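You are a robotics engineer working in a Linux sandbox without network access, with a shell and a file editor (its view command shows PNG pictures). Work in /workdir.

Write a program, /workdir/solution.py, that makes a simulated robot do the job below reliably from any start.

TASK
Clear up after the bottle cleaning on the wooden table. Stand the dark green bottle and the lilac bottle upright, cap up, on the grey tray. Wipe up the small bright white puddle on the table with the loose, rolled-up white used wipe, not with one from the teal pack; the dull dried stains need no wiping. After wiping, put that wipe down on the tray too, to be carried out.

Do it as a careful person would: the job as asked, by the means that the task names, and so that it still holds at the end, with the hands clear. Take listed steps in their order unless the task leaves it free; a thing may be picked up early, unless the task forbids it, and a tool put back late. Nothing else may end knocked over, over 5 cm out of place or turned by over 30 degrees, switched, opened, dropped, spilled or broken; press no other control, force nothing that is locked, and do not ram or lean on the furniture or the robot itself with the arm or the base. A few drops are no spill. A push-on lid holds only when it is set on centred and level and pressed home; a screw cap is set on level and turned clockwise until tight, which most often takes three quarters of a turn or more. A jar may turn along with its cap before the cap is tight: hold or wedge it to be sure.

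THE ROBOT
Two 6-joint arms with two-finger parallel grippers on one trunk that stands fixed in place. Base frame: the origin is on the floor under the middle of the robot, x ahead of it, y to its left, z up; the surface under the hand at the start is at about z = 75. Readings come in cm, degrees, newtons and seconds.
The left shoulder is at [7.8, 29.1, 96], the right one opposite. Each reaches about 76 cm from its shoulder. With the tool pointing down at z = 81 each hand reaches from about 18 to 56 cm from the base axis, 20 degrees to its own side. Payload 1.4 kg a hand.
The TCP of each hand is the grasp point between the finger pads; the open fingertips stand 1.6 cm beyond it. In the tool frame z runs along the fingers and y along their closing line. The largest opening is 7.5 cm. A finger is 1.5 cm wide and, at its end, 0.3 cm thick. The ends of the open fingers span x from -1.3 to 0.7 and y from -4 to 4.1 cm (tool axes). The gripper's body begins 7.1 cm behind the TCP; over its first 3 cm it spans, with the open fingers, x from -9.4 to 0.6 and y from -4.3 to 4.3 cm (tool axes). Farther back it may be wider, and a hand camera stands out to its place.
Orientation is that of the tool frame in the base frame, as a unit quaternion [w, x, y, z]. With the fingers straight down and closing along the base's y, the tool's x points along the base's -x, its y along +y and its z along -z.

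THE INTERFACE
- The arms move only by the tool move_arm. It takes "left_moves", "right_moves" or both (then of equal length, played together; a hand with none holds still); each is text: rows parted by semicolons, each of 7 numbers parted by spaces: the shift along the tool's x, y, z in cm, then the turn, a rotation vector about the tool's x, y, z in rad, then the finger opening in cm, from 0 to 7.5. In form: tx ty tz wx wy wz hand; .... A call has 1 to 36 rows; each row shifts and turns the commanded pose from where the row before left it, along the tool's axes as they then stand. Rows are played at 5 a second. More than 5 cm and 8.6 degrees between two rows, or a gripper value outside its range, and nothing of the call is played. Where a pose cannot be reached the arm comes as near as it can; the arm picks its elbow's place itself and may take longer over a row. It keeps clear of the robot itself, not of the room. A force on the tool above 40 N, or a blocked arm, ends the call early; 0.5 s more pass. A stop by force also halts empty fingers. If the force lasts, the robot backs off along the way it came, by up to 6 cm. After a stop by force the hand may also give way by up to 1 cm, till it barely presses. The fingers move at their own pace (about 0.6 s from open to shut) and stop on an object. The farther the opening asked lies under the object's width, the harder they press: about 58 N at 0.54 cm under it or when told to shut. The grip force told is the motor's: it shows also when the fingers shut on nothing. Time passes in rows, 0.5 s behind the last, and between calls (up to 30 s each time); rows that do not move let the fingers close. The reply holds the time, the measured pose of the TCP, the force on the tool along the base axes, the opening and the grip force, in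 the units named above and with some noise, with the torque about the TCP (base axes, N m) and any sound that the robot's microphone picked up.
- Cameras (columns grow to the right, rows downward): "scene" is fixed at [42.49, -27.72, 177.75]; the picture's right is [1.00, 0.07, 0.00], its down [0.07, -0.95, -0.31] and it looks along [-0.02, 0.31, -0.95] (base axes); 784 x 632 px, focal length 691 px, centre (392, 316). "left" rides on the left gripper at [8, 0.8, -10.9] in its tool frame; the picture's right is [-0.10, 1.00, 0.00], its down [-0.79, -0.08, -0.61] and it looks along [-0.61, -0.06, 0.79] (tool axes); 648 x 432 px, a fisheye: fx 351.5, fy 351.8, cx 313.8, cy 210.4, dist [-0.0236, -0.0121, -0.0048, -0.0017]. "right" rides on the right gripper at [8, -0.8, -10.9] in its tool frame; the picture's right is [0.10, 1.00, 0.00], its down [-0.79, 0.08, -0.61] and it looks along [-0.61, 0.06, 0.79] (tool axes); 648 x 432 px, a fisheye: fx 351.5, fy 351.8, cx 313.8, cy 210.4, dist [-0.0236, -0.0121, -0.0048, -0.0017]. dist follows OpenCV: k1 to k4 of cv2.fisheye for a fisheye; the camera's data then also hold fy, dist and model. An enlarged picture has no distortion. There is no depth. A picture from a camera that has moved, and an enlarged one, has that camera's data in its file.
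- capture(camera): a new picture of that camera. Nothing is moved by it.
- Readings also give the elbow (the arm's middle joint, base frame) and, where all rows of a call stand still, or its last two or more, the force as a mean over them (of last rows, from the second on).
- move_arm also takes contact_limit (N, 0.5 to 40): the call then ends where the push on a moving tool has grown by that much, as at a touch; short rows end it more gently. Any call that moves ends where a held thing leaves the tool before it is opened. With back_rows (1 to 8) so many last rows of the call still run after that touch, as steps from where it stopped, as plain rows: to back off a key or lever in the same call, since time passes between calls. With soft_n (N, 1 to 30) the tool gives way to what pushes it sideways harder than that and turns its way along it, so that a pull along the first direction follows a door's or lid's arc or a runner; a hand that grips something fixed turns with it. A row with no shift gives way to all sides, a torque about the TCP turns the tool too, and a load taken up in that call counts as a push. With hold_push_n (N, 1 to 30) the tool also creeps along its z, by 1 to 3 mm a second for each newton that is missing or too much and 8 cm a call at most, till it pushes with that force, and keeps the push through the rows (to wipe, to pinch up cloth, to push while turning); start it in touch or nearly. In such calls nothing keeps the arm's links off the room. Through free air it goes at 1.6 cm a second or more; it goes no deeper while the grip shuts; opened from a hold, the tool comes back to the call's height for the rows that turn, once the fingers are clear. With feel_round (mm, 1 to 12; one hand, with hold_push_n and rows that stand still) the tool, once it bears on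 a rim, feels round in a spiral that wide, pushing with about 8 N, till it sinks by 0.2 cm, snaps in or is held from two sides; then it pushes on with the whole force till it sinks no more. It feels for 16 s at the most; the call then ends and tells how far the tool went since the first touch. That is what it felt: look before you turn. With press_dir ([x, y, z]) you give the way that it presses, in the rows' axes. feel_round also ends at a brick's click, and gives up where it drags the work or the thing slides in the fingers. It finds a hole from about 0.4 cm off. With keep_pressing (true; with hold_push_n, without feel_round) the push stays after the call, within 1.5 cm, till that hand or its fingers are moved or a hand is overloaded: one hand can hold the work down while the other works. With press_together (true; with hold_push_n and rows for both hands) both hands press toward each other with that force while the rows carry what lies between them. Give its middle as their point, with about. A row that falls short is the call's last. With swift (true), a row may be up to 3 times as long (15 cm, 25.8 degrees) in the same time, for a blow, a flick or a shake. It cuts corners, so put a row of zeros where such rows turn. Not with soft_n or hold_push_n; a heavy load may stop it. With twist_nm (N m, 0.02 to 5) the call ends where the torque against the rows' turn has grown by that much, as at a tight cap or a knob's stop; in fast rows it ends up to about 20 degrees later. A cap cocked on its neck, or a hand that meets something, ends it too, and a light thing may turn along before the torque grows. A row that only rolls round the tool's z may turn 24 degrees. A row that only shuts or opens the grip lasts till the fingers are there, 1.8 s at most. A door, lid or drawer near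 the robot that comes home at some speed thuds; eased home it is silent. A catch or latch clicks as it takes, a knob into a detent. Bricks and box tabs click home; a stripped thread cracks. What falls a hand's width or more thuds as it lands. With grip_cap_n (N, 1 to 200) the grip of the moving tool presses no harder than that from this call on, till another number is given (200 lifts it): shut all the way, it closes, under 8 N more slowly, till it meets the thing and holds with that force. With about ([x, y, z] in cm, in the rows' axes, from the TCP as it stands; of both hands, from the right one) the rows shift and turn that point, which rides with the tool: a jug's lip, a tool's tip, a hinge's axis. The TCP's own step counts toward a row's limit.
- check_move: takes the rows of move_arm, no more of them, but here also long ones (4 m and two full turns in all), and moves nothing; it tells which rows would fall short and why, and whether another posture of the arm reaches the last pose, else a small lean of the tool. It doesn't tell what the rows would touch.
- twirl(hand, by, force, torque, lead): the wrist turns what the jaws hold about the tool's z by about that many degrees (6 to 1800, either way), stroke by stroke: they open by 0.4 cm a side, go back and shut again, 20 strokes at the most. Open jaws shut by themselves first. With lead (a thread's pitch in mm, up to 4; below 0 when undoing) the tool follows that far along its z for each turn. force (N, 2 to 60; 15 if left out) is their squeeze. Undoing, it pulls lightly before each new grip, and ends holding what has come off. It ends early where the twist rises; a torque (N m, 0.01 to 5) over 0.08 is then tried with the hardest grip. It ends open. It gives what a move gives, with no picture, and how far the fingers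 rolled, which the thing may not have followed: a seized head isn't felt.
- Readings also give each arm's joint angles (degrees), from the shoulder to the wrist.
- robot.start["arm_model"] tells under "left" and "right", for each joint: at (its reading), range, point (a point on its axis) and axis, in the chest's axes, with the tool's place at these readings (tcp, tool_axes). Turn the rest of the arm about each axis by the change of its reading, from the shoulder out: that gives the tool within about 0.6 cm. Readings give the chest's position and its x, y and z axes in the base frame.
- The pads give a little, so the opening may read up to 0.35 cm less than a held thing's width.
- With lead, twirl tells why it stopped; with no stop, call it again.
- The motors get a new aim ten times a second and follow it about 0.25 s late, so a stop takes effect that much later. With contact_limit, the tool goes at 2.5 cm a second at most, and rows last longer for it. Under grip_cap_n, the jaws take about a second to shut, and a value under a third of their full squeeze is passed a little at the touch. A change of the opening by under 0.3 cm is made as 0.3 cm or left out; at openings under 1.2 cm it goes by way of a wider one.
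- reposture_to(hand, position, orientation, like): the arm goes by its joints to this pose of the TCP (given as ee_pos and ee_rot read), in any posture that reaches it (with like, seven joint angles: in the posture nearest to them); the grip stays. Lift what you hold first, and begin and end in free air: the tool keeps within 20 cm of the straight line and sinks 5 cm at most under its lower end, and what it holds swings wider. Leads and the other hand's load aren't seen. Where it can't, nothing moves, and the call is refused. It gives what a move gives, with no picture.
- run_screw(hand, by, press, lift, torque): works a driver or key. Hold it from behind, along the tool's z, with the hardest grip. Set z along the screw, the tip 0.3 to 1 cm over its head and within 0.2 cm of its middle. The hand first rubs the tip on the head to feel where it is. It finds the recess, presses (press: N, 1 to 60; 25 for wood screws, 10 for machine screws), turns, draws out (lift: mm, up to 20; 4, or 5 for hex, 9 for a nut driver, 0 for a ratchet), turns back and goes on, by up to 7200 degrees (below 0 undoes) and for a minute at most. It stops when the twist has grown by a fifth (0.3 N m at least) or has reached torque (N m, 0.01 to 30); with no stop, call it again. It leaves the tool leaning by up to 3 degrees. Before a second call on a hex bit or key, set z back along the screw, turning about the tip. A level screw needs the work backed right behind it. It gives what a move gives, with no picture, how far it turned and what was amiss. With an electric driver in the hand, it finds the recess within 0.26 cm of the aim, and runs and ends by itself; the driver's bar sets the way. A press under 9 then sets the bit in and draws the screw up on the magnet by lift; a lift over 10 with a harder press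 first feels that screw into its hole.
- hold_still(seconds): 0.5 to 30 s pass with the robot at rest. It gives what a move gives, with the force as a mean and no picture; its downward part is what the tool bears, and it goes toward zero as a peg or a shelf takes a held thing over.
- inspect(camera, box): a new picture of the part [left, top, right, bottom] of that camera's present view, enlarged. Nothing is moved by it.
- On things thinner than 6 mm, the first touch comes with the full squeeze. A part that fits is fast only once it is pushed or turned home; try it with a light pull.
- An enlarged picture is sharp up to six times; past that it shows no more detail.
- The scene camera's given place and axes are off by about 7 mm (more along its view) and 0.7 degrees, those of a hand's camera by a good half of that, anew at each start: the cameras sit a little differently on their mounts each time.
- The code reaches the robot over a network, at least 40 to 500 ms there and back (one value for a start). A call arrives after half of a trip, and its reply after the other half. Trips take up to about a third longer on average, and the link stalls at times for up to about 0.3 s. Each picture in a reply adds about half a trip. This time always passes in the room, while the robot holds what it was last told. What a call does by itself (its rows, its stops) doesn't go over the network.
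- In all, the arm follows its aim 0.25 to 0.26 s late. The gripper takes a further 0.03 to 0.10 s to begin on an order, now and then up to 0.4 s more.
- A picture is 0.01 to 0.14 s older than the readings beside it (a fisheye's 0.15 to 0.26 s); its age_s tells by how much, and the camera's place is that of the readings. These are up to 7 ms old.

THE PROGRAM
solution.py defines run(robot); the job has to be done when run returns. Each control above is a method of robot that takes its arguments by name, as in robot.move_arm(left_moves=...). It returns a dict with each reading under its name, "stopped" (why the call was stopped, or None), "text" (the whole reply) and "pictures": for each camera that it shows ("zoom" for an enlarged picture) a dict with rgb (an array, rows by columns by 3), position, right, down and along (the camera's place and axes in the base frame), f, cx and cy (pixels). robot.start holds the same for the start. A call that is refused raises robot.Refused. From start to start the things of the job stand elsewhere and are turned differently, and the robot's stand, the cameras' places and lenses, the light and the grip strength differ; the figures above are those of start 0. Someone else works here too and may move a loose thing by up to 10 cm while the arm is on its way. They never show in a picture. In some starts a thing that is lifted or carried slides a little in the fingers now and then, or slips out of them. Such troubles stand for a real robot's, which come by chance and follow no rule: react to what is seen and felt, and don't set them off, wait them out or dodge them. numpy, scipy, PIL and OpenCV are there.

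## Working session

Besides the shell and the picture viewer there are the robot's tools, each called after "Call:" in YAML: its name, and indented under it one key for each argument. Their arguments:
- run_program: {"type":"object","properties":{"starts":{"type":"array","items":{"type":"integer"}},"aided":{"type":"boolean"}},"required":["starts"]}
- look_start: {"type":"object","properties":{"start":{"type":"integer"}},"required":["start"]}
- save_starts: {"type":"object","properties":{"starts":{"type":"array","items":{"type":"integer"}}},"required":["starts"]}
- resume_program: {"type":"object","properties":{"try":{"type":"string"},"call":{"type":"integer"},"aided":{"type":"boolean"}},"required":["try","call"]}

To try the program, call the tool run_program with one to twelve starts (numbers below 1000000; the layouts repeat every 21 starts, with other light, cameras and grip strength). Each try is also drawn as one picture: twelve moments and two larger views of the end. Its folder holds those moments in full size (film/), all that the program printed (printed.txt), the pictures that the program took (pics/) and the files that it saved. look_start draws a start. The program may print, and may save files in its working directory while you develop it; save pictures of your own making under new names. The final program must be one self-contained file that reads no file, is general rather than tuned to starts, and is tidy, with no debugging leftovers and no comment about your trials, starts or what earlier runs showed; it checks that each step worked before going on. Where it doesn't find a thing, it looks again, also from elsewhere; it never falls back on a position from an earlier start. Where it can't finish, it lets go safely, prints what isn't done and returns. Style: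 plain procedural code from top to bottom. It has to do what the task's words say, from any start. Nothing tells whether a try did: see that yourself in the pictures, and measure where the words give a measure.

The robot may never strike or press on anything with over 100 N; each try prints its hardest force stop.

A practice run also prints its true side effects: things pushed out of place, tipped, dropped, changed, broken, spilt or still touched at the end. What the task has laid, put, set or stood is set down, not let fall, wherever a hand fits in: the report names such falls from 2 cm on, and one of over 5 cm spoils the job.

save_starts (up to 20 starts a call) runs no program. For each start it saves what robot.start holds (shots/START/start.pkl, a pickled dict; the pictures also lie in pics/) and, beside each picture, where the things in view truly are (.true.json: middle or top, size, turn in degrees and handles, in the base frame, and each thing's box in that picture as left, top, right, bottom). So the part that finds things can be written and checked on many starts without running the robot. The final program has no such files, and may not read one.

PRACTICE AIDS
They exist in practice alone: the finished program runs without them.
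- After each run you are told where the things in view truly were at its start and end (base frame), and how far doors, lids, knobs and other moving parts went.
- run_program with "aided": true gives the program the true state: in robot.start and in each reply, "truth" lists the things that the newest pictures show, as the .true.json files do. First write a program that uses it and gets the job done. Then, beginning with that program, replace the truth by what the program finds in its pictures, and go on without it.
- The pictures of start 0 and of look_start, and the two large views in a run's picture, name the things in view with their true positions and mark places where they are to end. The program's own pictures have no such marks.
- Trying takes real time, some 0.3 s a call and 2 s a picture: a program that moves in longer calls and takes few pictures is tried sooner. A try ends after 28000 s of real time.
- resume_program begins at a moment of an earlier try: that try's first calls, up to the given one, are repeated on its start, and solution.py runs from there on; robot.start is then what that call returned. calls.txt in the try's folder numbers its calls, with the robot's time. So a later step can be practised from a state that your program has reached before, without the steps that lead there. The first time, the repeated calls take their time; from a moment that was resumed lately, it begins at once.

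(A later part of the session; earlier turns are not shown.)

```bash
cd /workdir && cat src/1_geo.py
```

```text
"""Clear up after the bottle cleaning.

Both bottles are stood on the tray, the puddle is wiped up with the used wipe,
and the wipe is laid on the tray.

All places are in the frame in which the scene camera sees the table. An arm is
calibrated against that frame by matching the wood grain in the pictures of its
hand camera. Lengths are in cm, angles in degrees, poses are 4 x 4 matrices.
"""
import itertools

import cv2
import numpy as np
from scipy.optimize import least_squares, minimize
from scipy.spatial import cKDTree
from scipy.spatial.transform import Rotation

# The robot
SIDE = {"left": 1.0, "right": -1.0}
UPPER_ARM, FOREARM, FOREARM_BEND, WRIST_LINK = 26.4, 25.22, 13.74, 7.39
WRIST_IN_TOOL = np.array([-4.42, 0.0, -16.63])
JOINT_LOW = np.array([-60.0, -45.0, 28.0, -85.0, 15.0, -114.0])
JOINT_HIGH = np.array([100.0, 110.0, 160.0, 86.0, 165.0, 114.0])
JOINT_RESERVE = np.array([10.0, 6.0, 8.0, 1.8, 8.0, 3.5])
STAND_CORNER = np.array([16.5, 45.0, 88.0])
FINGERTIPS = np.array([[0.6, -3.9, 1.6], [0.6, 3.9, 1.6]])
OPEN, WIPE_OPENING = 7.5, 5.0
APPROACH, TIP_LIFT = 11.0, 0.7
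WIPE_GRIP, WIPING_PUSH, TOUCH = 30.0, 3.0, 25.0
NO_LOAD = np.zeros((0, 4))
PARKED = np.array([-35.0, -10.0, 100.0, 85.0, 90.0, 0.0])
HOME = np.array([10.0, 5.0, 90.0, 80.0, 90.0, 0.0])
LOOKOUTS = np.array([
    [0, 10, 85, 85, 90, 0], [15, 20, 75, 85, 90, -75], [20, 20, 75, 85, 90, 80],
    [25, 40, 50, 75, 112, 20], [10, 38, 55, 65, 90, 0], [0, 25, 70, 80, 72, 0],
    [35, 15, 80, 85, 90, 60], [55, 25, 70, 80, 90, 0], [-10, 25, 70, 85, 90, 40],
], float)

# The things. A profile lists height, half thickness and half width.
TABLE = 75.0
TRAY_HALF = np.array([21.5, 16.0])
TRAY_FLOOR, TRAY_RIM = TABLE + 0.4, TABLE + 2.2
BOTTLES = {
    "green": {
        "profile": np.array([[0, 1.7, 2.55], [0.5, 1.9, 2.88], [9.3, 2.0, 3.02], [10.5, 1.85, 2.8],
                             [13.7, 1.3, 1.85], [16.3, 1.1, 1.5], [16.65, 1.05, 1.35]]),
        "cap": 13.9, "holds": (7.5, 9.0)},
    "lilac": {
        "profile": np.array([[0, 1.55, 2.75], [0.5, 1.85, 3.12], [6.0, 1.85, 3.12], [12.0, 1.8, 3.0],
                             [14.85, 1.75, 2.82], [15.5, 1.55, 2.65]]),
        "cap": 12.5, "holds": (8.0, 10.0, 11.0)},
}
LACKS = {"green": "the green bottle does not stand on the tray", "lilac": "the lilac bottle does not stand on the tray",
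         "puddle": "the puddle is not wiped up", "wipe": "the wipe does not lie on the tray"}
SEARCH_PLACES = np.array([[40, 28, 80], [52, 35, 80], [32, 15, 77], [55, 12, 80], [35, -10, 80], [48, -12, 80]], float)
TRIES = 6
# Gap to other things and leans from a lying bottle's axis that a grasp may have, from best to worst.
GRASP_DEMANDS = [(3.0, (57, 63, 70)), (1.5, (57, 63, 70, 78)), (1.5, (-75, -65, 85)), (0.3, (-75, -65, 63, 70, 78))]
STANDING_LEANS = (-45, -30, -15, 0, 15, 25, 35, 45, 55, 65)
SHIFTING_LEANS = (-108, -90, -72, -57, 57, 72, 90, 108, 122)
MIDDLE = np.array([0.0, 0.0, 8.0])
X, Y, Z = np.eye(3)


class Trouble(Exception):
    """A step did not work out."""


# ---------------------------------------------------------------- geometry

def turn(vector):
    """Rotation matrix of a rotation vector in degrees."""
    return cv2.Rodrigues(np.radians(np.asarray(vector, float)))[0]


def turn_of(matrix):
    """Rotation vector in degrees of a rotation matrix or a pose."""
    return Rotation.from_matrix(matrix[:3, :3]).as_rotvec(degrees=True)


def pose(position=(0, 0, 0), rotation=np.eye(3)):
    matrix = np.eye(4)
    matrix[:3, :3], matrix[:3, 3] = rotation, position
    return matrix


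def invert(matrix):
    return pose(-matrix[:3, 3] @ matrix[:3, :3], matrix[:3, :3].T)


def apply(matrix, points):
    return np.asarray(points, float) @ matrix[:3, :3].T + matrix[:3, 3]


def shifted(matrix, by):
    return pose(matrix[:3, 3] + by, matrix[:3, :3])


def nudged(matrix, step):
    """The pose shifted by step[:3] and turned on the spot by step[3:]."""
    return pose(matrix[:3, 3] + step[:3], turn(step[3:]) @ matrix[:3, :3])


def difference(start, end):
    """The step that nudges one pose into the other."""
    return np.concatenate([end[:3, 3] - start[:3, 3], turn_of(end[:3, :3] @ start[:3, :3].T)])


def heading(vector):
    return np.degrees(np.arctan2(vector[1], vector[0]))


def angle_between(a, b):
    return np.degrees(np.arccos(np.clip(a @ b, -1, 1)))


# -------------------------------------------------------------- kinematics

def shoulder(hand):
    return np.array([6.0, 30.0 * SIDE[hand], 96.0])


def forward(hand, q):
    """Nominal tool pose, and the places of elbow, wrist, hand joint and its motor."""
    side = SIDE[hand]
    plane = turn(-side * q[0] * Z)
    pitches = np.radians([q[1], q[1] + q[2] - FOREARM_BEND])
    links = np.outer(np.sin(pitches), plane[:, 0]) + np.outer(np.cos(pitches), Z)
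    elbow = shoulder(hand) + 2.0 * plane[:, 0] + UPPER_ARM * links[0]
    wrist = elbow + FOREARM * links[1]
    pitched = plane @ turn((q[1] + q[2] + q[3]) * Y)
    joint = wrist + WRIST_LINK * pitched[:, 2]
    axes = pitched @ turn(-side * (q[4] - 90) * X) @ turn(-side * q[5] * Z)
    return (pose(joint - axes @ WRIST_IN_TOOL, axes),
            np.array([elbow, wrist, joint, joint - 4.0 * pitched[:, 0]]))


def backward(hand, tool):
    """Nominal joint angles of a tool pose; if it is too far off, the arm points at it."""
    side = SIDE[hand]
    joint = apply(tool, WRIST_IN_TOOL) - shoulder(hand)
    swing = heading(joint)
    axes = turn(-swing * Z) @ tool[:3, :3]
    pitch = np.arctan2(axes[0, 2], axes[2, 2]) % (2 * np.pi)
    out = np.hypot(joint[0], joint[1]) - 2.0 - WRIST_LINK * np.sin(pitch)
    up = joint[2] - WRIST_LINK * np.cos(pitch)
    cosine = np.clip((out ** 2 + up ** 2 - UPPER_ARM ** 2 - FOREARM ** 2) / (2 * UPPER_ARM * FOREARM), -1, 0.994)
    bend = np.arccos(cosine)
    q2 = np.degrees(np.arctan2(out, up) - np.arctan2(FOREARM * np.sin(bend), UPPER_ARM + FOREARM * cosine))
    q3 = np.degrees(bend) + FOREARM_BEND
    q5 = 90 + side * np.degrees(np.arcsin(np.clip(axes[1, 2], -1, 1)))
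    q6 = -side * np.degrees(np.arctan2(axes[1, 0], axes[1, 1]))
    return np.array([-side * swing, q2, q3, np.degrees(pitch) - q2 - q3, q5, q6])


def read_joints(reading, hand):
    return np.delete(np.array(reading[hand + "_joint angles"], float), 2)


def new_arm(start, hand):
    """The model of an arm, as yet uncalibrated."""
    mount = invert(forward(hand, read_joints(start, hand))[0]) @ given_pose(start["pictures"][hand])
    return {"hand": hand, "base": pose(), "offsets": np.zeros(6), "mount": mount, "lens": mount,
            "tool_from_lens": invert(mount), "sightings": [], "tried": [], "grip": OPEN, "load": NO_LOAD}


def lens_pose(arm, q):
    return arm["base"] @ forward(arm["hand"], q + arm["offsets"])[0] @ arm["lens"]


def tool_pose(arm, q):
    return lens_pose(arm, q) @ arm["tool_from_lens"]


def solve_joints(arm, tool):
    nominal = invert(arm["base"]) @ tool @ invert(arm["lens"] @ arm["tool_from_lens"])
    return backward(arm["hand"], nominal) - arm["offsets"]


def joints_for(arm, tool):
    """Joint readings that truly bring the tool to a pose, or None if that is not comfortably in reach."""
    q = solve_joints(arm, tool)
    return q if np.all((q > JOINT_LOW) & (q < JOINT_HIGH)) else None


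def joints_near(arm, tool):
    """Joint readings for a pose with the joints' reserve used up, or None if they miss it by much."""
    q = np.clip(solve_joints(arm, tool), JOINT_LOW - JOINT_RESERVE, JOINT_HIGH + JOINT_RESERVE)
    miss = difference(tool_pose(arm, q), tool)
    return q if np.linalg.norm(miss[:3]) < 1.2 and np.linalg.norm(miss[3:]) < 8 else None


def hand_spheres(opening):
    """Spheres (x, y, z, radius) in the tool's frame that cover the hand; the first four are the fingertips."""
    finger = np.array([[0.4, 0.2, 1.4, 0.2], [-1.1, 0.2, 1.4, 0.2],
                       [0.1, 0.5, -0.5, 0.55], [-2.4, 0.5, -0.5, 0.55],
                       [-0.3, 0.9, -2.6, 0.9], [-2.0, 0.9, -2.6, 0.9], [-3.7, 0.9, -2.8, 0.9],
                       [-1.0, 2.0, -5.3, 1.7], [-3.6, 2.0, -5.3, 1.7], [-6.0, 2.0, -5.6, 1.7],
                       [-8.2, 2.6, -6.6, 1.4]]) + [0, opening / 2, 0, 0]
    fingers = np.stack([finger, finger * [1, -1, 1, 1]], 1).reshape(-1, 4)
    palm = [[x, y, -8.0, 2.2] for x in (-1.4, -4.4, -7.4) for y in (-3.0, 0.0, 3.0)]
    rest = [[-4.4, 0, -12.0, 3.8], [8.7, 0, -11.8, 2.4], [5.0, 0, -11.5, 1.2], [2.0, 0, -11.5, 1.2]]
    return np.vstack([fingers, palm, rest])


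def arm_spheres(arm, q, opening):
    """Spheres (x, y, z, radius) that cover the hand and the arm."""
    hand = hand_spheres(opening)
    elbow, wrist, joint, motor = apply(arm["base"], forward(arm["hand"], q + arm["offsets"])[1])
    links = np.vstack([joint, motor, np.linspace(wrist, elbow, 6), np.linspace(elbow, shoulder(arm["hand"]), 5)[1:-1]])
    return np.vstack([np.column_stack([apply(tool_pose(arm, q), hand[:, :3]), hand[:, 3]]),
                      np.column_stack([links, np.full(len(links), 4.6)])])


# ----------------------------------------------------------------- cameras

def given_pose(picture):
    axes = np.array([picture["right"], picture["down"], picture["along"]]).T
    return pose(picture["position"], Rotation.from_matrix(axes).as_matrix())


def fisheye_gain(picture, angle):
    return 1 + sum(k * angle ** (2 * n + 2) for n, k in enumerate(picture["dist"]))


def project(picture, points):
    """Pixels at which a picture shows points."""
    seen = apply(invert(picture["pose"]), points)
    if "dist" in picture:
        off = np.hypot(seen[..., 0], seen[..., 1]) + 1e-9
        angle = np.minimum(np.arctan2(off, seen[..., 2]), 1.3)
        scale = angle * fisheye_gain(picture, angle) / off
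    else:
        scale = 1 / np.maximum(seen[..., 2], 1e-3)
    return seen[..., :2] * scale[..., None] * picture["f"] + [picture["cx"], picture["cy"]]


def on_plane(picture, pixels, height):
    """Points at a given height that a picture shows at these pixels."""
    flat = (np.asarray(pixels, float) - [picture["cx"], picture["cy"]]) / picture["f"]
    if "dist" in picture:
        off = np.linalg.norm(flat, axis=-1, keepdims=True) + 1e-9
        angle = off
        for _ in range(8):
            angle = off / fisheye_gain(picture, angle)
        flat = flat * np.tan(angle) / off
    rays = np.concatenate([flat, np.ones_like(flat[..., :1])], -1) @ picture["pose"][:3, :3].T
    eye = picture["pose"][:3, 3]
    return eye + rays * (height - eye[2]) / np.minimum(rays[..., 2:], -1e-3)


def sample(picture, layer, points, smooth=True):
    """Values of a layer of the picture at a 2-d array of points; zero outside the picture."""
    pixels = project(picture, points).astype(np.float32)
    return cv2.remap(layer, pixels[..., 0], pixels[..., 1],
                     cv2.INTER_LINEAR if smooth else cv2.INTER_NEAREST)


def silhouette(picture, points):
    """Mask of the convex outline of points in a picture."""
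    pixels = np.clip(project(picture, points), -3000, 3000)
    mask = np.zeros(picture["rgb"].shape[:2], np.uint8)
    return cv2.fillConvexPoly(mask, cv2.convexHull((pixels * 16).astype(np.int32)), 1, shift=4)


def hand_picture(picture, arm, q, opening):
    """A hand camera's picture with its pose, and a mask of what the gripper leaves clear."""
    picture = dict(picture, pose=lens_pose(arm, q))
    edges = [(1.7, -1.4, 0.4), (-2.5, -4.6, 1.9), (-4.8, -7.2, 3.4), (-6.0, -9.5, 4.5)]
    parts = [[(x, side * (opening / 2 + y), z) for z, back, thick in edges for x in (0.7, back) for y in (-0.1, thick)]
             for side in (-1, 1)]
    parts.append([(x, y, z) for x in (0.7, -9.5) for y in range(-8, 9, 2) for z in (-5.7, -10.0)])
    hidden = np.max([silhouette(picture, apply(tool_pose(arm, q), part)) for part in parts], 0)
    return dict(picture, clear=1 - cv2.dilate(hidden, np.ones((7, 7), np.uint8)))


def scene_picture(picture, spheres):
    """A scene camera's picture with its pose, and a mask of what the arms leave clear."""
    picture = dict(picture, pose=given_pose(picture), clear=np.ones(picture["rgb"].shape[:2], np.uint8))
    depths = apply(invert(picture["pose"]), spheres[:, :3])[:, 2]
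    for (u, v), radius, depth in zip(project(picture, spheres[:, :3]), spheres[:, 3], depths):
        if depth > 10:
            cv2.circle(picture["clear"], (int(u), int(v)), int((1.15 * radius + 0.7) * picture["f"] / depth), 0, -1)
    return picture


def colours(rgb):
    """Brightness and tints of a picture, and masks of the colours that matter on this table."""
    red, green, blue = np.moveaxis(cv2.GaussianBlur(rgb.astype(np.float32), (0, 0), 0.8), -1, 0)
    redness, blueness = np.log((red + 8) / (green + 8)), np.log((blue + 8) / (green + 8))
    bright = np.maximum(red, green)
    lilac = (redness > 0.13) & (redness < 0.5) & (blueness > -0.06) & (redness + blueness > 0.17)
    neutral = (redness > -0.13) & (redness < 0.2) & (blueness < 0.09) & (blueness > -0.27)
    return {
        "bright": bright, "redness": redness, "blueness": blueness, "lilac": lilac,
        "green": (redness < -0.06) & (blueness < -0.17) & (redness + blueness < -0.36),
        "wood": (redness > 0.17) & (blueness < -0.62) & (redness - blueness > 1.05) & (bright > 22),
        "grey": neutral & ~lilac & (bright > 58),
    }


# ------------------------------------------------------------- calibration

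CELL = 0.2
GRID = np.stack([*np.meshgrid(np.arange(10, 100, CELL), np.arange(-60, 70, CELL))], -1)
GRID = np.concatenate([GRID, np.full_like(GRID[..., :1], TABLE)], -1)


def grain(picture):
    """The wood grain of a picture laid flat on the table grid, and where it is seen."""
    wood = cv2.erode(colours(picture["rgb"])["wood"].astype(np.uint8), np.ones((5, 5), np.uint8))
    seen = sample(picture, wood, GRID, smooth=False).astype(np.float32)
    sight = GRID - picture["pose"][:3, 3]
    sight /= np.linalg.norm(sight, axis=-1, keepdims=True)
    seen *= (sight @ picture["pose"][:3, 2] > 0.55) & (sight[..., 2] < -0.3)
    shade = np.log(picture["rgb"][..., :2].astype(np.float32).sum(-1) + 10)
    shade = sample(picture, cv2.GaussianBlur(shade, (0, 0), 0.7), GRID)

    def blur(layer, sigma):
        return cv2.GaussianBlur(layer * seen, (0, 0), sigma) / (cv2.GaussianBlur(seen, (0, 0), sigma) + 1e-6)

    detail = blur(shade, 0.9) - blur(shade, 3.5)
    return (detail / np.sqrt(blur(detail ** 2, 6) + 0.004 ** 2) * seen).astype(np.float32), seen


def match_patches(reference, picture, reach, half=18):
    """Table places of grain patches, their shifts to the reference, and how firm each shift is."""
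    detail, seen = grain(picture)
    edge = half + reach
    matches = []
    for i, j in itertools.product(*(range(edge, size - edge, 14) for size in detail.shape)):
        patch = np.s_[i - half:i + half, j - half:j + half]
        if seen[patch].mean() < 0.5 or reference[1][patch].mean() < 0.4:
            continue
        area = reference[0][i - edge:i + edge, j - edge:j + edge]
        energy = np.maximum(cv2.matchTemplate(area ** 2, seen[patch], cv2.TM_CCORR), 0) + 20
        score = cv2.matchTemplate(area, detail[patch], cv2.TM_CCORR)
        score /= np.sqrt(energy * (detail[patch] ** 2).sum() + 1e-6)
        v, u = np.unravel_index(score.argmax(), score.shape)
        if score[v, u] < 0.35 or not (0 < u < 2 * reach and 0 < v < 2 * reach):
            continue
        near = score[v - 1:v + 2, u - 1:u + 2].astype(float)
        skew = (near[0, 2] + near[2, 0] - near[0, 0] - near[2, 2]) / 4
        curve = np.array([[2 * near[1, 1] - near[1, 0] - near[1, 2], skew],
                          [skew, 2 * near[1, 1] - near[0, 1] - near[2, 1]]])
        if np.linalg.det(curve) < 1e-6:
            continue
        slope = [(near[1, 2] - near[1, 0]) / 2, (near[2, 1] - near[0, 1]) / 2]
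        shift = np.array([u, v]) - reach + np.clip(np.linalg.solve(curve, slope), -1, 1)
        firmness = np.linalg.cholesky(curve / np.trace(curve) + 0.05 * np.eye(2)).T
        matches.append((GRID[patch][seen[patch] > 0].mean(0), shift * CELL, firmness))
    return [np.array(column) for column in zip(*matches)] if len(matches) >= 30 else None


def register(reference, picture):
    """True pose of a hand camera and its covariance, or None if too little grain matches."""
    step = np.zeros(6)
    prior = np.diag(np.array([1.5, 1.5, 1.0, 4.0, 4.0, 4.0]) ** -2)
    chance = np.random.default_rng(0)

    def moved(by):
        return dict(picture, pose=nudged(picture["pose"], by))

    def solve(weights):
        normal = np.einsum("n,nia,nib->ab", weights, slopes, slopes) / 0.15 ** 2 + prior
        pull = np.einsum("n,nia,ni->a", weights, slopes, shifts) / 0.15 ** 2 - prior @ step
        return np.linalg.solve(normal, pull), normal

    def agreement(change):
        return np.exp(-((slopes @ change - shifts) ** 2).sum(1) / tolerance ** 2)

    for reach, tolerance in ((26, 0.5), (8, 0.3), (4, 0.2)):
        matches = match_patches(reference, moved(step), reach)
        if matches is None:
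            return None
        places, shifts, firmness = matches
        pixels = project(moved(step), places)
        slopes = firmness @ np.stack([(on_plane(moved(step + 0.01 * axis), pixels, TABLE) - places)[:, :2] / 0.01
                                      for axis in np.eye(6)], -1)
        shifts = np.einsum("nij,nj->ni", firmness, shifts)
        guesses = [solve(1.0 * (chance.permutation(len(places)) < 4))[0] for _ in range(150)]
        change = max([np.zeros(6)] + guesses, key=lambda guess: agreement(guess).sum())
        for _ in range(6):
            change, normal = solve(agreement(change))
        support = agreement(change).sum()
        step = step + change
    if support < max(55, 0.65 * len(places)):
        return None
    return nudged(picture["pose"], step), np.linalg.inv(normal)


def fit_arm(arm):
    """Fit the arm's base, joint offsets and camera mount to all its registered pictures."""
    middle = pose([45, 0, TABLE])
    spread = np.array([1.5, 1.5, 0.7, 0.5, 0.5, 0.7, 1, 1, 1, 4, 4, 4, 2, 2, 2, 3, 3, 3])
    noise = np.diag(np.array([0.1, 0.1, 0.1, 0.15, 0.15, 0.15]) ** 2)
    whiteners = [np.linalg.inv(np.linalg.cholesky(4 * covariance + noise))
                 for _, _, covariance in arm["sightings"]]

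    def misfit(x):
        arm["base"] = nudged(middle, x[:6]) @ invert(middle)
        arm["lens"] = nudged(pose(), x[6:12]) @ arm["mount"]
        arm["offsets"] = x[12:]
        errors = [whitener @ difference(lens_pose(arm, q), lens)
                  for (q, lens, _), whitener in zip(arm["sightings"], whiteners)]
        return np.concatenate(errors + [x / spread])

    misfit(least_squares(misfit, np.zeros(18), loss="soft_l1", f_scale=2.0).x)


def fit_fingers(arm, pictures):
    """Find where the open fingertips, the dark shapes that stay put in all pictures, sit before the lens."""
    lightest = np.max([picture["rgb"][..., 0] for picture in pictures], 0)
    view = dict(pictures[0], pose=arm["mount"])
    tips = []
    for u, v in np.round(project(view, FINGERTIPS)).astype(int):
        window = lightest[v - 32:v + 45, u - 35:u + 35]
        dark = window < (np.percentile(window, 4) + np.percentile(window, 70)) / 2
        _, labels, stats, _ = cv2.connectedComponentsWithStats(dark.astype(np.uint8))
        if len(stats) < 2:
            return
        rows, columns = np.nonzero(labels == 1 + stats[1:, cv2.CC_STAT_AREA].argmax())
        tips.append([u - 35 + columns[rows < rows.min() + 3].mean(), v - 32 + rows.min()])

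    def misfit(shift):
        seen = project(dict(view, pose=shifted(arm["mount"], shift)), FINGERTIPS)
        return np.concatenate([(seen - tips).ravel(), shift / 0.3])

    found = least_squares(misfit, np.zeros(3))
    if found.cost < 25:
        arm["tool_from_lens"] = invert(shifted(arm["mount"], found.x))
```

```bash
cd /workdir && cat src/2_see.py
```

```text
# -------------------------------------------------------------- perception

def oval(half_x, half_y, power, count):
    angles = np.linspace(0, 2 * np.pi, count, endpoint=False)
    circle = np.stack([np.cos(angles), np.sin(angles)], -1)
    return np.sign(circle) * np.abs(circle) ** (2 / power) * [half_x, half_y]


def bottle_points(name, heights=None, count=24):
    """Surface points in the bottle's frame: z runs from foot to cap, y along the width."""
    profile = BOTTLES[name]["profile"]
    rings = []
    for height in profile[:, 0] if heights is None else heights:
        halves = [np.interp(height, profile[:, 0], profile[:, column]) for column in (1, 2)]
        rings.append(np.column_stack([oval(*halves, 2.65, count), np.full(count, height)]))
    return np.vstack(rings)


def bottle_cloud(name, rings=12):
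    return bottle_points(name, np.linspace(0, BOTTLES[name]["profile"][-1, 0], rings))


def tray_outline(inset, height):
    """Points round the tray in its own frame, this far in from its edge."""
    directions = oval(1, 1, 2, 40)
    return np.column_stack([np.sign(directions.round(6)) * (TRAY_HALF - 5.0) + (5.0 - inset) * directions,
                            np.full(40, height)])


def depth_in_tray(tray, points):
    """How far points lie inside the tray's outer edge; below zero outside it."""
    beyond = np.abs(apply(invert(tray), points)[..., :2]) - (TRAY_HALF - 5.0)
    return 5.0 - np.linalg.norm(np.maximum(beyond, 0), axis=-1) - np.minimum(beyond.max(-1), 0)


def ground(tray, points):
    """Height of the table or the tray under points."""
    return np.interp(depth_in_tray(tray, points), [-0.3, 0.0, 1.2, 3.0], [TABLE, TRAY_RIM, TRAY_RIM, TRAY_FLOOR])


def disc(size):
    return cv2.getStructuringElement(cv2.MORPH_ELLIPSE, (size, size))


def covered(layer, mask):
    return cv2.mean(layer, mask)[0] * cv2.countNonZero(mask)


def climb(score, steps):
    """The offset from zero that maximises a score, sought in steps of about this size."""
    best = np.zeros(len(steps))
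    for scale in (1.0, 0.4):
        simplex = best + np.vstack([np.zeros(len(steps)), np.diag(steps) * scale])
        best = minimize(lambda x: -score(x), best, method="Nelder-Mead",
                        options={"initial_simplex": simplex, "xatol": 0.03, "fatol": np.inf}).x
    return best


def blobs(mask):
    """Pixel lists (column, row) of the connected parts of a mask, largest first."""
    _, labels, stats, _ = cv2.connectedComponentsWithStats(mask.astype(np.uint8))
    order = 1 + np.argsort(-stats[1:, cv2.CC_STAT_AREA])
    return [np.argwhere(labels == label)[:, ::-1] for label in order[:25]]


def tray_layer(picture):
    """One where a picture has the tray's grey, minus two where it shows wood."""
    masks = colours(picture["rgb"])
    grey = masks["grey"] & (masks["bright"] < 1.15 * np.median(masks["bright"][masks["wood"]]))
    return (grey.astype(np.float32) - 2 * masks["wood"]) * picture["clear"]


def tray_fill(picture, layer, tray):
    """Grey inside the rim of a tray at this pose, less the grey just outside it, in shares of the tray's area."""
    rim = apply(tray, tray_outline(0.0, TRAY_RIM))
    inside = silhouette(picture, rim)
    outside = cv2.subtract(silhouette(picture, apply(tray, tray_outline(-2.0, TRAY_RIM))), inside)
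    area = cv2.contourArea(project(picture, rim).astype(np.float32))
    return (covered(layer, inside) - 0.5 * covered(layer, outside)) / area


def refit_tray(picture, layer, guess):
    def moved(x):
        return nudged(guess, [x[0], x[1], 0, 0, 0, x[2]])

    return moved(climb(lambda x: tray_fill(picture, layer, moved(x)) - 2e-5 * x @ x, [3.0, 3.0, 8.0]))


def find_tray(picture):
    """Pose of the tray on the floor plane, or None."""
    layer = tray_layer(picture)
    flat = sample(picture, np.uint8(layer > 0), shifted_grid(TRAY_FLOOR), smooth=False)
    flat = cv2.morphologyEx(flat * (GRID[..., 0] > STAND_CORNER[0]), cv2.MORPH_OPEN, np.ones((21, 21), np.uint8))
    for cells in blobs(flat)[:3]:
        middle = GRID[cells[:, 1], cells[:, 0], :2].mean(0)
        if len(cells) * CELL ** 2 > 250 and abs(middle[1]) < 45:
            guesses = [pose([*middle, 0], turn(yaw * Z)) for yaw in range(0, 180, 10)]
            tray = refit_tray(picture, layer, max(guesses, key=lambda guess: tray_fill(picture, layer, guess)))
            if tray_fill(picture, layer, tray) > 0.5:
                return tray
    return None


def shifted_grid(height):
    return GRID + (height - TABLE) * Z


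def pixel_grid(picture):
    rows, columns = picture["rgb"].shape[:2]
    return np.dstack(np.meshgrid(np.arange(columns), np.arange(rows)))


def bare_tray(picture, tray, masks):
    """Mask of the pixels that show the tray itself."""
    over = depth_in_tray(tray, on_plane(picture, pixel_grid(picture), TRAY_RIM - 0.5)) > -0.8
    grey = over & masks["grey"]
    if grey.sum() < 200:
        return grey
    usual = {key: np.median(masks[key][grey]) for key in ("bright", "redness", "blueness")}
    return (over & (np.abs(masks["redness"] - usual["redness"]) < 0.09)
            & (np.abs(masks["blueness"] - usual["blueness"] + 0.04) < 0.14)
            & (masks["bright"] > 0.45 * usual["bright"]) & (masks["bright"] < 1.45 * usual["bright"]))


def close_up(picture, middle, name, tray, size=300):
    """An undistorted view of the place of a bottle, with layers that tell what looks like it."""
    eye = picture["pose"][:3, 3]
    distance = np.linalg.norm(middle - eye)
    along = (middle - eye) / distance
    right = np.cross(picture["pose"][:3, 1], along)
    right /= np.linalg.norm(right)
    view = {"pose": pose(eye, np.array([right, np.cross(along, right), along]).T),
            "f": size * max(distance, 14.0) / 30.0, "cx": size / 2, "cy": size / 2,
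            "rgb": np.zeros((size, size, 3), np.uint8)}
    rays = apply(view["pose"], np.dstack([(pixel_grid(view) - size / 2) / view["f"], np.ones((size, size))]))
    view["rgb"] = sample(picture, picture["rgb"], rays)
    view["clear"] = sample(picture, picture["clear"], rays, smooth=False)
    masks = colours(view["rgb"])
    before_table = np.linalg.norm(on_plane(view, pixel_grid(view), TABLE)[..., :2] - [50, 0], axis=-1) < 70
    view["paint"] = (masks[name] * view["clear"]).astype(np.float32)
    like = np.select([masks[name], masks["wood"] | bare_tray(view, tray, masks), ~before_table], [1.0, -1.0, 0.0], 0.7)
    view["like"] = (like * view["clear"]).astype(np.float32)
    view["weight"] = (1.0 if "dist" in picture else 0.5) * (distance / view["f"]) ** 2
    return view


def likeness(views, shapes, bottle):
    """How well a bottle at this pose explains the views, in cm2 of matching outline."""
    whole, cap = (apply(bottle, shape) for shape in shapes)
    score = 0.0
    for view in views:
        inside = silhouette(view, whole)
        score += view["weight"] * (covered(view["like"], inside) + 0.5 * covered(view["paint"], inside)
                                   - 1.2 * covered(view["paint"], silhouette(view, cap)))
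    return score


def bottle_shapes(name):
    """Points of the whole bottle and of its cap."""
    top = BOTTLES[name]["profile"][-1, 0]
    return bottle_points(name), bottle_points(name, [BOTTLES[name]["cap"] + 0.5, top])


def resting(name, tray, standing, x, y, yaw):
    """Pose of a bottle that stands or lies with its middle over (x, y)."""
    if standing:
        return pose([x, y, min(ground(tray, [x, y, 0]), TRAY_FLOOR)], turn(yaw * Z))
    profile = BOTTLES[name]["profile"]
    along = np.linspace(-7.5, 7.5, 16)
    floor = ground(tray, np.array([x, y, 0]) + np.outer(along, turn(yaw * Z)[:, 0]))
    needed = floor + np.interp(along + MIDDLE[2], profile[:, 0], profile[:, 1])
    slopes = np.linspace(-0.25, 0.25, 21)
    heights = (needed - np.outer(slopes, along)).max(1)
    best = (heights + 0.01 * np.abs(slopes)).argmin()
    axes = turn(yaw * Z) @ turn((90 - np.degrees(np.arctan(slopes[best]))) * Y)
    return pose(np.array([x, y, heights[best]]) - axes @ MIDDLE, axes)


def is_standing(bottle):
    return bottle[2, 2] > 0.7


def refit_bottle(views, name, tray, bottle):
    """The resting pose near this one that explains the views best."""
    shapes, standing = bottle_shapes(name), is_standing(bottle)
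    place = np.array([*apply(bottle, MIDDLE)[:2], heading(bottle[:, 0 if standing else 2])])
    step = climb(lambda x: likeness(views, shapes, resting(name, tray, standing, *(place + x))), [0.8, 0.8, 15.0])
    return resting(name, tray, standing, *(place + step))


def is_filled(view, name, bottle):
    """Whether something fills the outline of a bottle at this pose and stands out there from the table or the tray."""
    inside = silhouette(view, apply(bottle, bottle_points(name)))
    round_it = cv2.dilate(inside, disc(25)) - cv2.dilate(inside, disc(9))
    judged, bare = np.uint8(view["like"] != 0), np.uint8(view["like"] < 0)
    return (covered(judged, inside) > 0.25 * cv2.countNonZero(inside)
            and covered(bare, inside) < 0.15 * covered(judged, inside)
            and covered(bare, round_it) > 0.25 * covered(judged, round_it))


def is_gone(picture, name, tray, bottle):
    """Whether a picture shows the bare table or tray where a bottle was."""
    view = close_up(picture, apply(bottle, MIDDLE), name, tray)
    inside = silhouette(view, apply(bottle, bottle_points(name)))
    return covered(np.uint8(view["like"] < 0), inside) > 0.3 * cv2.countNonZero(inside)


def is_painted(view, name, bottle):
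    """Whether the outline of a bottle at this pose holds most of what has the bottle's colour."""
    inside = silhouette(view, apply(bottle, bottle_points(name)))
    return covered(view["paint"], inside) > max(0.04 * covered(view["clear"], inside), 0.7 * view["paint"].sum())


def fit_bottle(views, name, tray, seeds):
    """The likeliest believable pose of a bottle that stands at the first seed or lies at the second, or None."""
    shapes, fits = bottle_shapes(name), []
    for standing, seed, yaws in zip((True, False), seeds, (range(0, 180, 30), range(0, 360, 20))):
        guesses = [resting(name, tray, standing, seed[0] + dx, seed[1] + dy, yaw)
                   for yaw in yaws for dx, dy in itertools.product((-2.5, 0, 2.5), repeat=2)]
        guesses.sort(key=lambda guess: -likeness(views, shapes, guess))
        fits += [refit_bottle(views, name, tray, guess) for guess in guesses[:3]]
    fits = [fit for fit in fits if is_filled(views[0], name, fit) and is_painted(views[0], name, fit)]
    return max(fits, key=lambda fit: likeness(views, shapes, fit), default=None)


def find_bottle(pictures, name, tray):
    """Pose of a resting bottle that the first picture shows and the others agree with, or None."""
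    paint = colours(pictures[0]["rgb"])[name] * pictures[0]["clear"]
    paint = cv2.morphologyEx(paint, cv2.MORPH_OPEN, np.ones((2, 2), np.uint8))
    spots = [pixels[paint[pixels[:, 1], pixels[:, 0]] > 0] for pixels in blobs(cv2.dilate(paint, disc(13)))]
    for pixels in sorted(spots, key=len, reverse=True)[:6]:
        seeds = [on_plane(pictures[0], pixels.mean(0), TABLE + height) for height in (7.0, 2.5)]
        if len(pixels) >= 40 and seeds[0][0] > STAND_CORNER[0] and np.linalg.norm(seeds[0][:2]) < 95:
            bottle = fit_bottle([close_up(picture, seeds[0], name, tray) for picture in pictures], name, tray, seeds)
            if bottle is not None:
                return bottle
    return None


def follow_bottle(picture, name, tray, bottle):
    """Pose of a bottle seen before: found by its colour, or by its outline where only its cap shows; or None."""
    found = find_bottle([picture], name, tray)
    if found is not None or not is_standing(bottle):
        return found
    view = close_up(picture, apply(bottle, MIDDLE), name, tray)
    found = refit_bottle([view], name, tray, bottle)
    if is_filled(view, name, found) and np.linalg.norm(found[:2, 3] - bottle[:2, 3]) < 2.5:
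        return pose(found[:3, 3], turn(heading(bottle[:, 0]) * Z))
    return None


def markings(picture):
    """The fine light and dark pattern of a picture."""
    shade = np.log(picture["rgb"].astype(np.float32).sum(-1) + 30)
    return np.tanh(6 * (cv2.GaussianBlur(shade, (0, 0), 2.0) - cv2.GaussianBlur(shade, (0, 0), 7.0)))


def skin(name):
    """Points of a bottle's side in rows and columns, and the outward direction at each."""
    heights = np.arange(0.4, BOTTLES[name]["profile"][-1, 0] - 0.3, 0.2)
    points = bottle_points(name, heights, 96).reshape(len(heights), 96, 3)
    normals = np.cross(np.roll(points, -1, 1) - np.roll(points, 1, 1), Z)
    return points, normals / np.linalg.norm(normals, axis=-1, keepdims=True)


def unwrap(picture, pattern, surface, bottle):
    """A picture's pattern on the side of a bottle at this pose, and where the side is in sight."""
    points = apply(bottle, surface[0])
    sight = picture["pose"][:3, 3] - points
    facing = (sight * (surface[1] @ bottle[:3, :3].T)).sum(-1) > 0.45 * np.linalg.norm(sight, axis=-1)
    return sample(picture, pattern, points), facing * sample(picture, picture["clear"], points, smooth=False)


def fit_held(pictures, name, tray, tool, grasp, label):
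    """The tool's pose in the frame of the bottle that it holds, which may have slid or tilted between the pads.

    The hand camera's picture, which comes first, is matched with the label as it was unwrapped at the grasp.
    """
    shapes, surface, pattern = bottle_shapes(name), skin(name), markings(pictures[0])
    views = [close_up(picture, apply(tool @ invert(grasp), MIDDLE), name, tray) for picture in pictures]

    def slid(x):
        return pose(x[:3], turn(x[3] * Y)) @ invert(grasp)

    def score(x):
        seen, in_sight = unwrap(pictures[0], pattern, surface, tool @ slid(x))
        both = (in_sight * label[1]) > 0
        now, then = seen[both], label[0][both]
        match = now @ then / np.sqrt((now @ now + 20) * (then @ then + 20))
        outline = likeness(views, shapes, tool @ slid(x))
        return 40 * match + 0.5 * outline - np.sum((x / [3.5, 0.5, 3.5, 20.0]) ** 2)

    axis = grasp[2, :3]
    guesses = [np.array([*(turn(tilt * Y) @ axis * slide), tilt])
               for slide in np.arange(-6, 2.1, 0.4) for tilt in range(-24, 25, 8)]
    fits = [guess + climb(lambda x: score(guess + x), [0.4, 0.1, 0.4, 4.0])
            for guess in [np.zeros(4)] + sorted(guesses, key=score)[-2:]]
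    return invert(slid(max(fits, key=score)))


def outlines(picture, bottles):
    """Mask of the bottles in a picture, with a margin."""
    mask = np.zeros(picture["clear"].shape, np.uint8)
    for name, bottle in bottles.items():
        mask |= silhouette(picture, apply(bottle, (bottle_points(name) - MIDDLE) * [1.35, 1.2, 1.1] + MIDDLE))
    return mask


def measure(places):
    """Middle, direction and size of a patch of grid places."""
    spreads, axes = np.linalg.eigh(np.cov(places[:, :2].T))
    return {"middle": places.mean(0), "yaw": heading(axes[:, 1]), "places": places[::7],
            "width": np.sqrt(12 * spreads[0]), "length": np.sqrt(12 * spreads[1]), "area": len(places) * CELL ** 2}


def ring_round(cells):
    """Mask on the table grid of the near surroundings of these cells."""
    hull = cv2.fillConvexPoly(np.zeros(GRID.shape[:2], np.uint8), cv2.convexHull(cells), 1)
    return cv2.dilate(hull, disc(17)) - cv2.dilate(hull, disc(7))


def white_patches(picture, tray, bottles, height):
    """White things that lie free on the wood, each as its outline at the given height."""
    masks, level = colours(picture["rgb"]), shifted_grid(height)
    over_tray = silhouette(picture, apply(tray, np.vstack([tray_outline(-0.8, TRAY_RIM), tray_outline(1.0, TABLE)])))
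    visible = picture["clear"] * (1 - outlines(picture, bottles)) * (1 - over_tray)
    seen, white, wood = (sample(picture, visible * np.uint8(mask), level, smooth=False)
                         for mask in (1, masks["grey"], masks["wood"]))
    white = cv2.morphologyEx(white * (GRID[..., 0] > STAND_CORNER[0] - 2), cv2.MORPH_OPEN, np.ones((5, 5), np.uint8))
    patches = []
    for cells in blobs(cv2.morphologyEx(white, cv2.MORPH_CLOSE, np.ones((3, 3), np.uint8))):
        ring = ring_round(cells)
        if len(cells) * CELL ** 2 > 4 and cv2.mean(seen, ring)[0] > 0.65 and covered(wood, ring) > 0.75 * covered(seen, ring):
            patches.append(measure(level[cells[:, 1], cells[:, 0]]))
    return [patch for patch in patches if np.linalg.norm(patch["middle"][:2]) < 75]


def creased_patches(picture, tray, bottles):
    """Things on the tray's floor that stand out by sharp edges and are no shadows; a wet wipe is as grey as the tray."""
    level = shifted_grid(TRAY_FLOOR + 0.8)
    floor = silhouette(picture, apply(tray, tray_outline(3.6, TRAY_FLOOR)))
    seen = sample(picture, picture["clear"] * (1 - outlines(picture, bottles)) * floor, level, smooth=False)
    seen = cv2.erode(seen, disc(5))
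    shade = np.log(sample(picture, colours(picture["rgb"])["bright"], level) + 5)
    edges = seen * (cv2.morphologyEx(shade, cv2.MORPH_GRADIENT, np.ones((3, 3), np.uint8)) > 0.16)
    creased = cv2.morphologyEx(cv2.morphologyEx(edges, cv2.MORPH_CLOSE, disc(25)), cv2.MORPH_OPEN, disc(9))
    return [measure(level[cells[:, 1], cells[:, 0]]) for cells in blobs(creased) if len(cells) * CELL ** 2 > 14
            and np.percentile(shade[cells[:, 1], cells[:, 0]], 75) > cv2.mean(shade, ring_round(cells) * seen)[0] + 0.08]


def find_wipe(picture, tray, bottles):
    """The patch on the table or the tray that is most like the wipe, or None."""
    patches = [patch for patch in white_patches(picture, tray, bottles, TABLE + 1.2)
               if 7 < patch["length"] < 16 and 1.3 < patch["width"] < 10]
    return min(patches + creased_patches(picture, tray, bottles), default=None,
               key=lambda patch: abs(patch["length"] - 10) + abs(patch["width"] - 2.8))


def find_puddle(picture, tray, bottles):
    """The white patch on the table that is most like a small puddle, or None."""
    patches = [patch for patch in white_patches(picture, tray, bottles, TABLE)
               if 2 < patch["width"] and patch["length"] < 7]
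    return max(patches, key=lambda patch: patch["area"], default=None)


def find_smears(picture, tray, bottles, middle):
    """Places round the puddle where the wood looks whitened, or None if the picture doesn't show the spot."""
    offsets = np.arange(-9, 9, CELL)
    area = np.dstack([*np.meshgrid(middle[0] + offsets, middle[1] + offsets), np.full((len(offsets),) * 2, TABLE)])
    hidden = outlines(picture, bottles) | silhouette(picture, apply(tray, np.vstack(
        [tray_outline(-1.2, TABLE), tray_outline(-1.2, TRAY_RIM)])))
    visible = sample(picture, picture["clear"] * (1 - hidden), area, smooth=False) > 0
    distances = np.linalg.norm(area - middle, axis=-1)
    if visible[distances < 5].mean() < 0.95:
        return None
    rgb = cv2.GaussianBlur(sample(picture, picture["rgb"].astype(np.float32), area), (0, 0), 1.0)
    whiteness = rgb[..., 2] / (rgb[..., 0] + 12)
    smeared = visible & (distances < 8.5) & (whiteness > np.median(whiteness[visible]) + 0.11)
    return area[cv2.morphologyEx(smeared.astype(np.uint8), cv2.MORPH_OPEN, np.ones((2, 2), np.uint8)) > 0]


def find_clutter(picture, tray, bottles, flat_things):
    """Points that fill whatever else stands about, as far as its outline in the picture allows."""
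    masks = colours(picture["rgb"])
    taken = (~(masks["wood"] | bare_tray(picture, tray, masks))).astype(np.uint8)
    taken = cv2.morphologyEx(cv2.morphologyEx(taken, cv2.MORPH_CLOSE, np.ones((3, 3), np.uint8)),
                             cv2.MORPH_OPEN, np.ones((9, 9), np.uint8))
    known = outlines(picture, bottles) | (1 - picture["clear"])
    for thing in flat_things:
        known |= cv2.dilate(silhouette(picture, thing["places"]), np.ones((11, 11), np.uint8))
    levels = np.array([shifted_grid(height)[::5, ::5] for height in TABLE + np.arange(0.5, 19, 1.5)])
    filled = np.cumprod([sample(picture, taken, level, smooth=False) for level in levels], 0)
    unknown = filled * np.array([sample(picture, 1 - known, level, smooth=False) for level in levels])
    return levels[(filled > 0) & (unknown.sum(0) > 2) & (levels[..., 0] > STAND_CORNER[0] + 3.5)]
```

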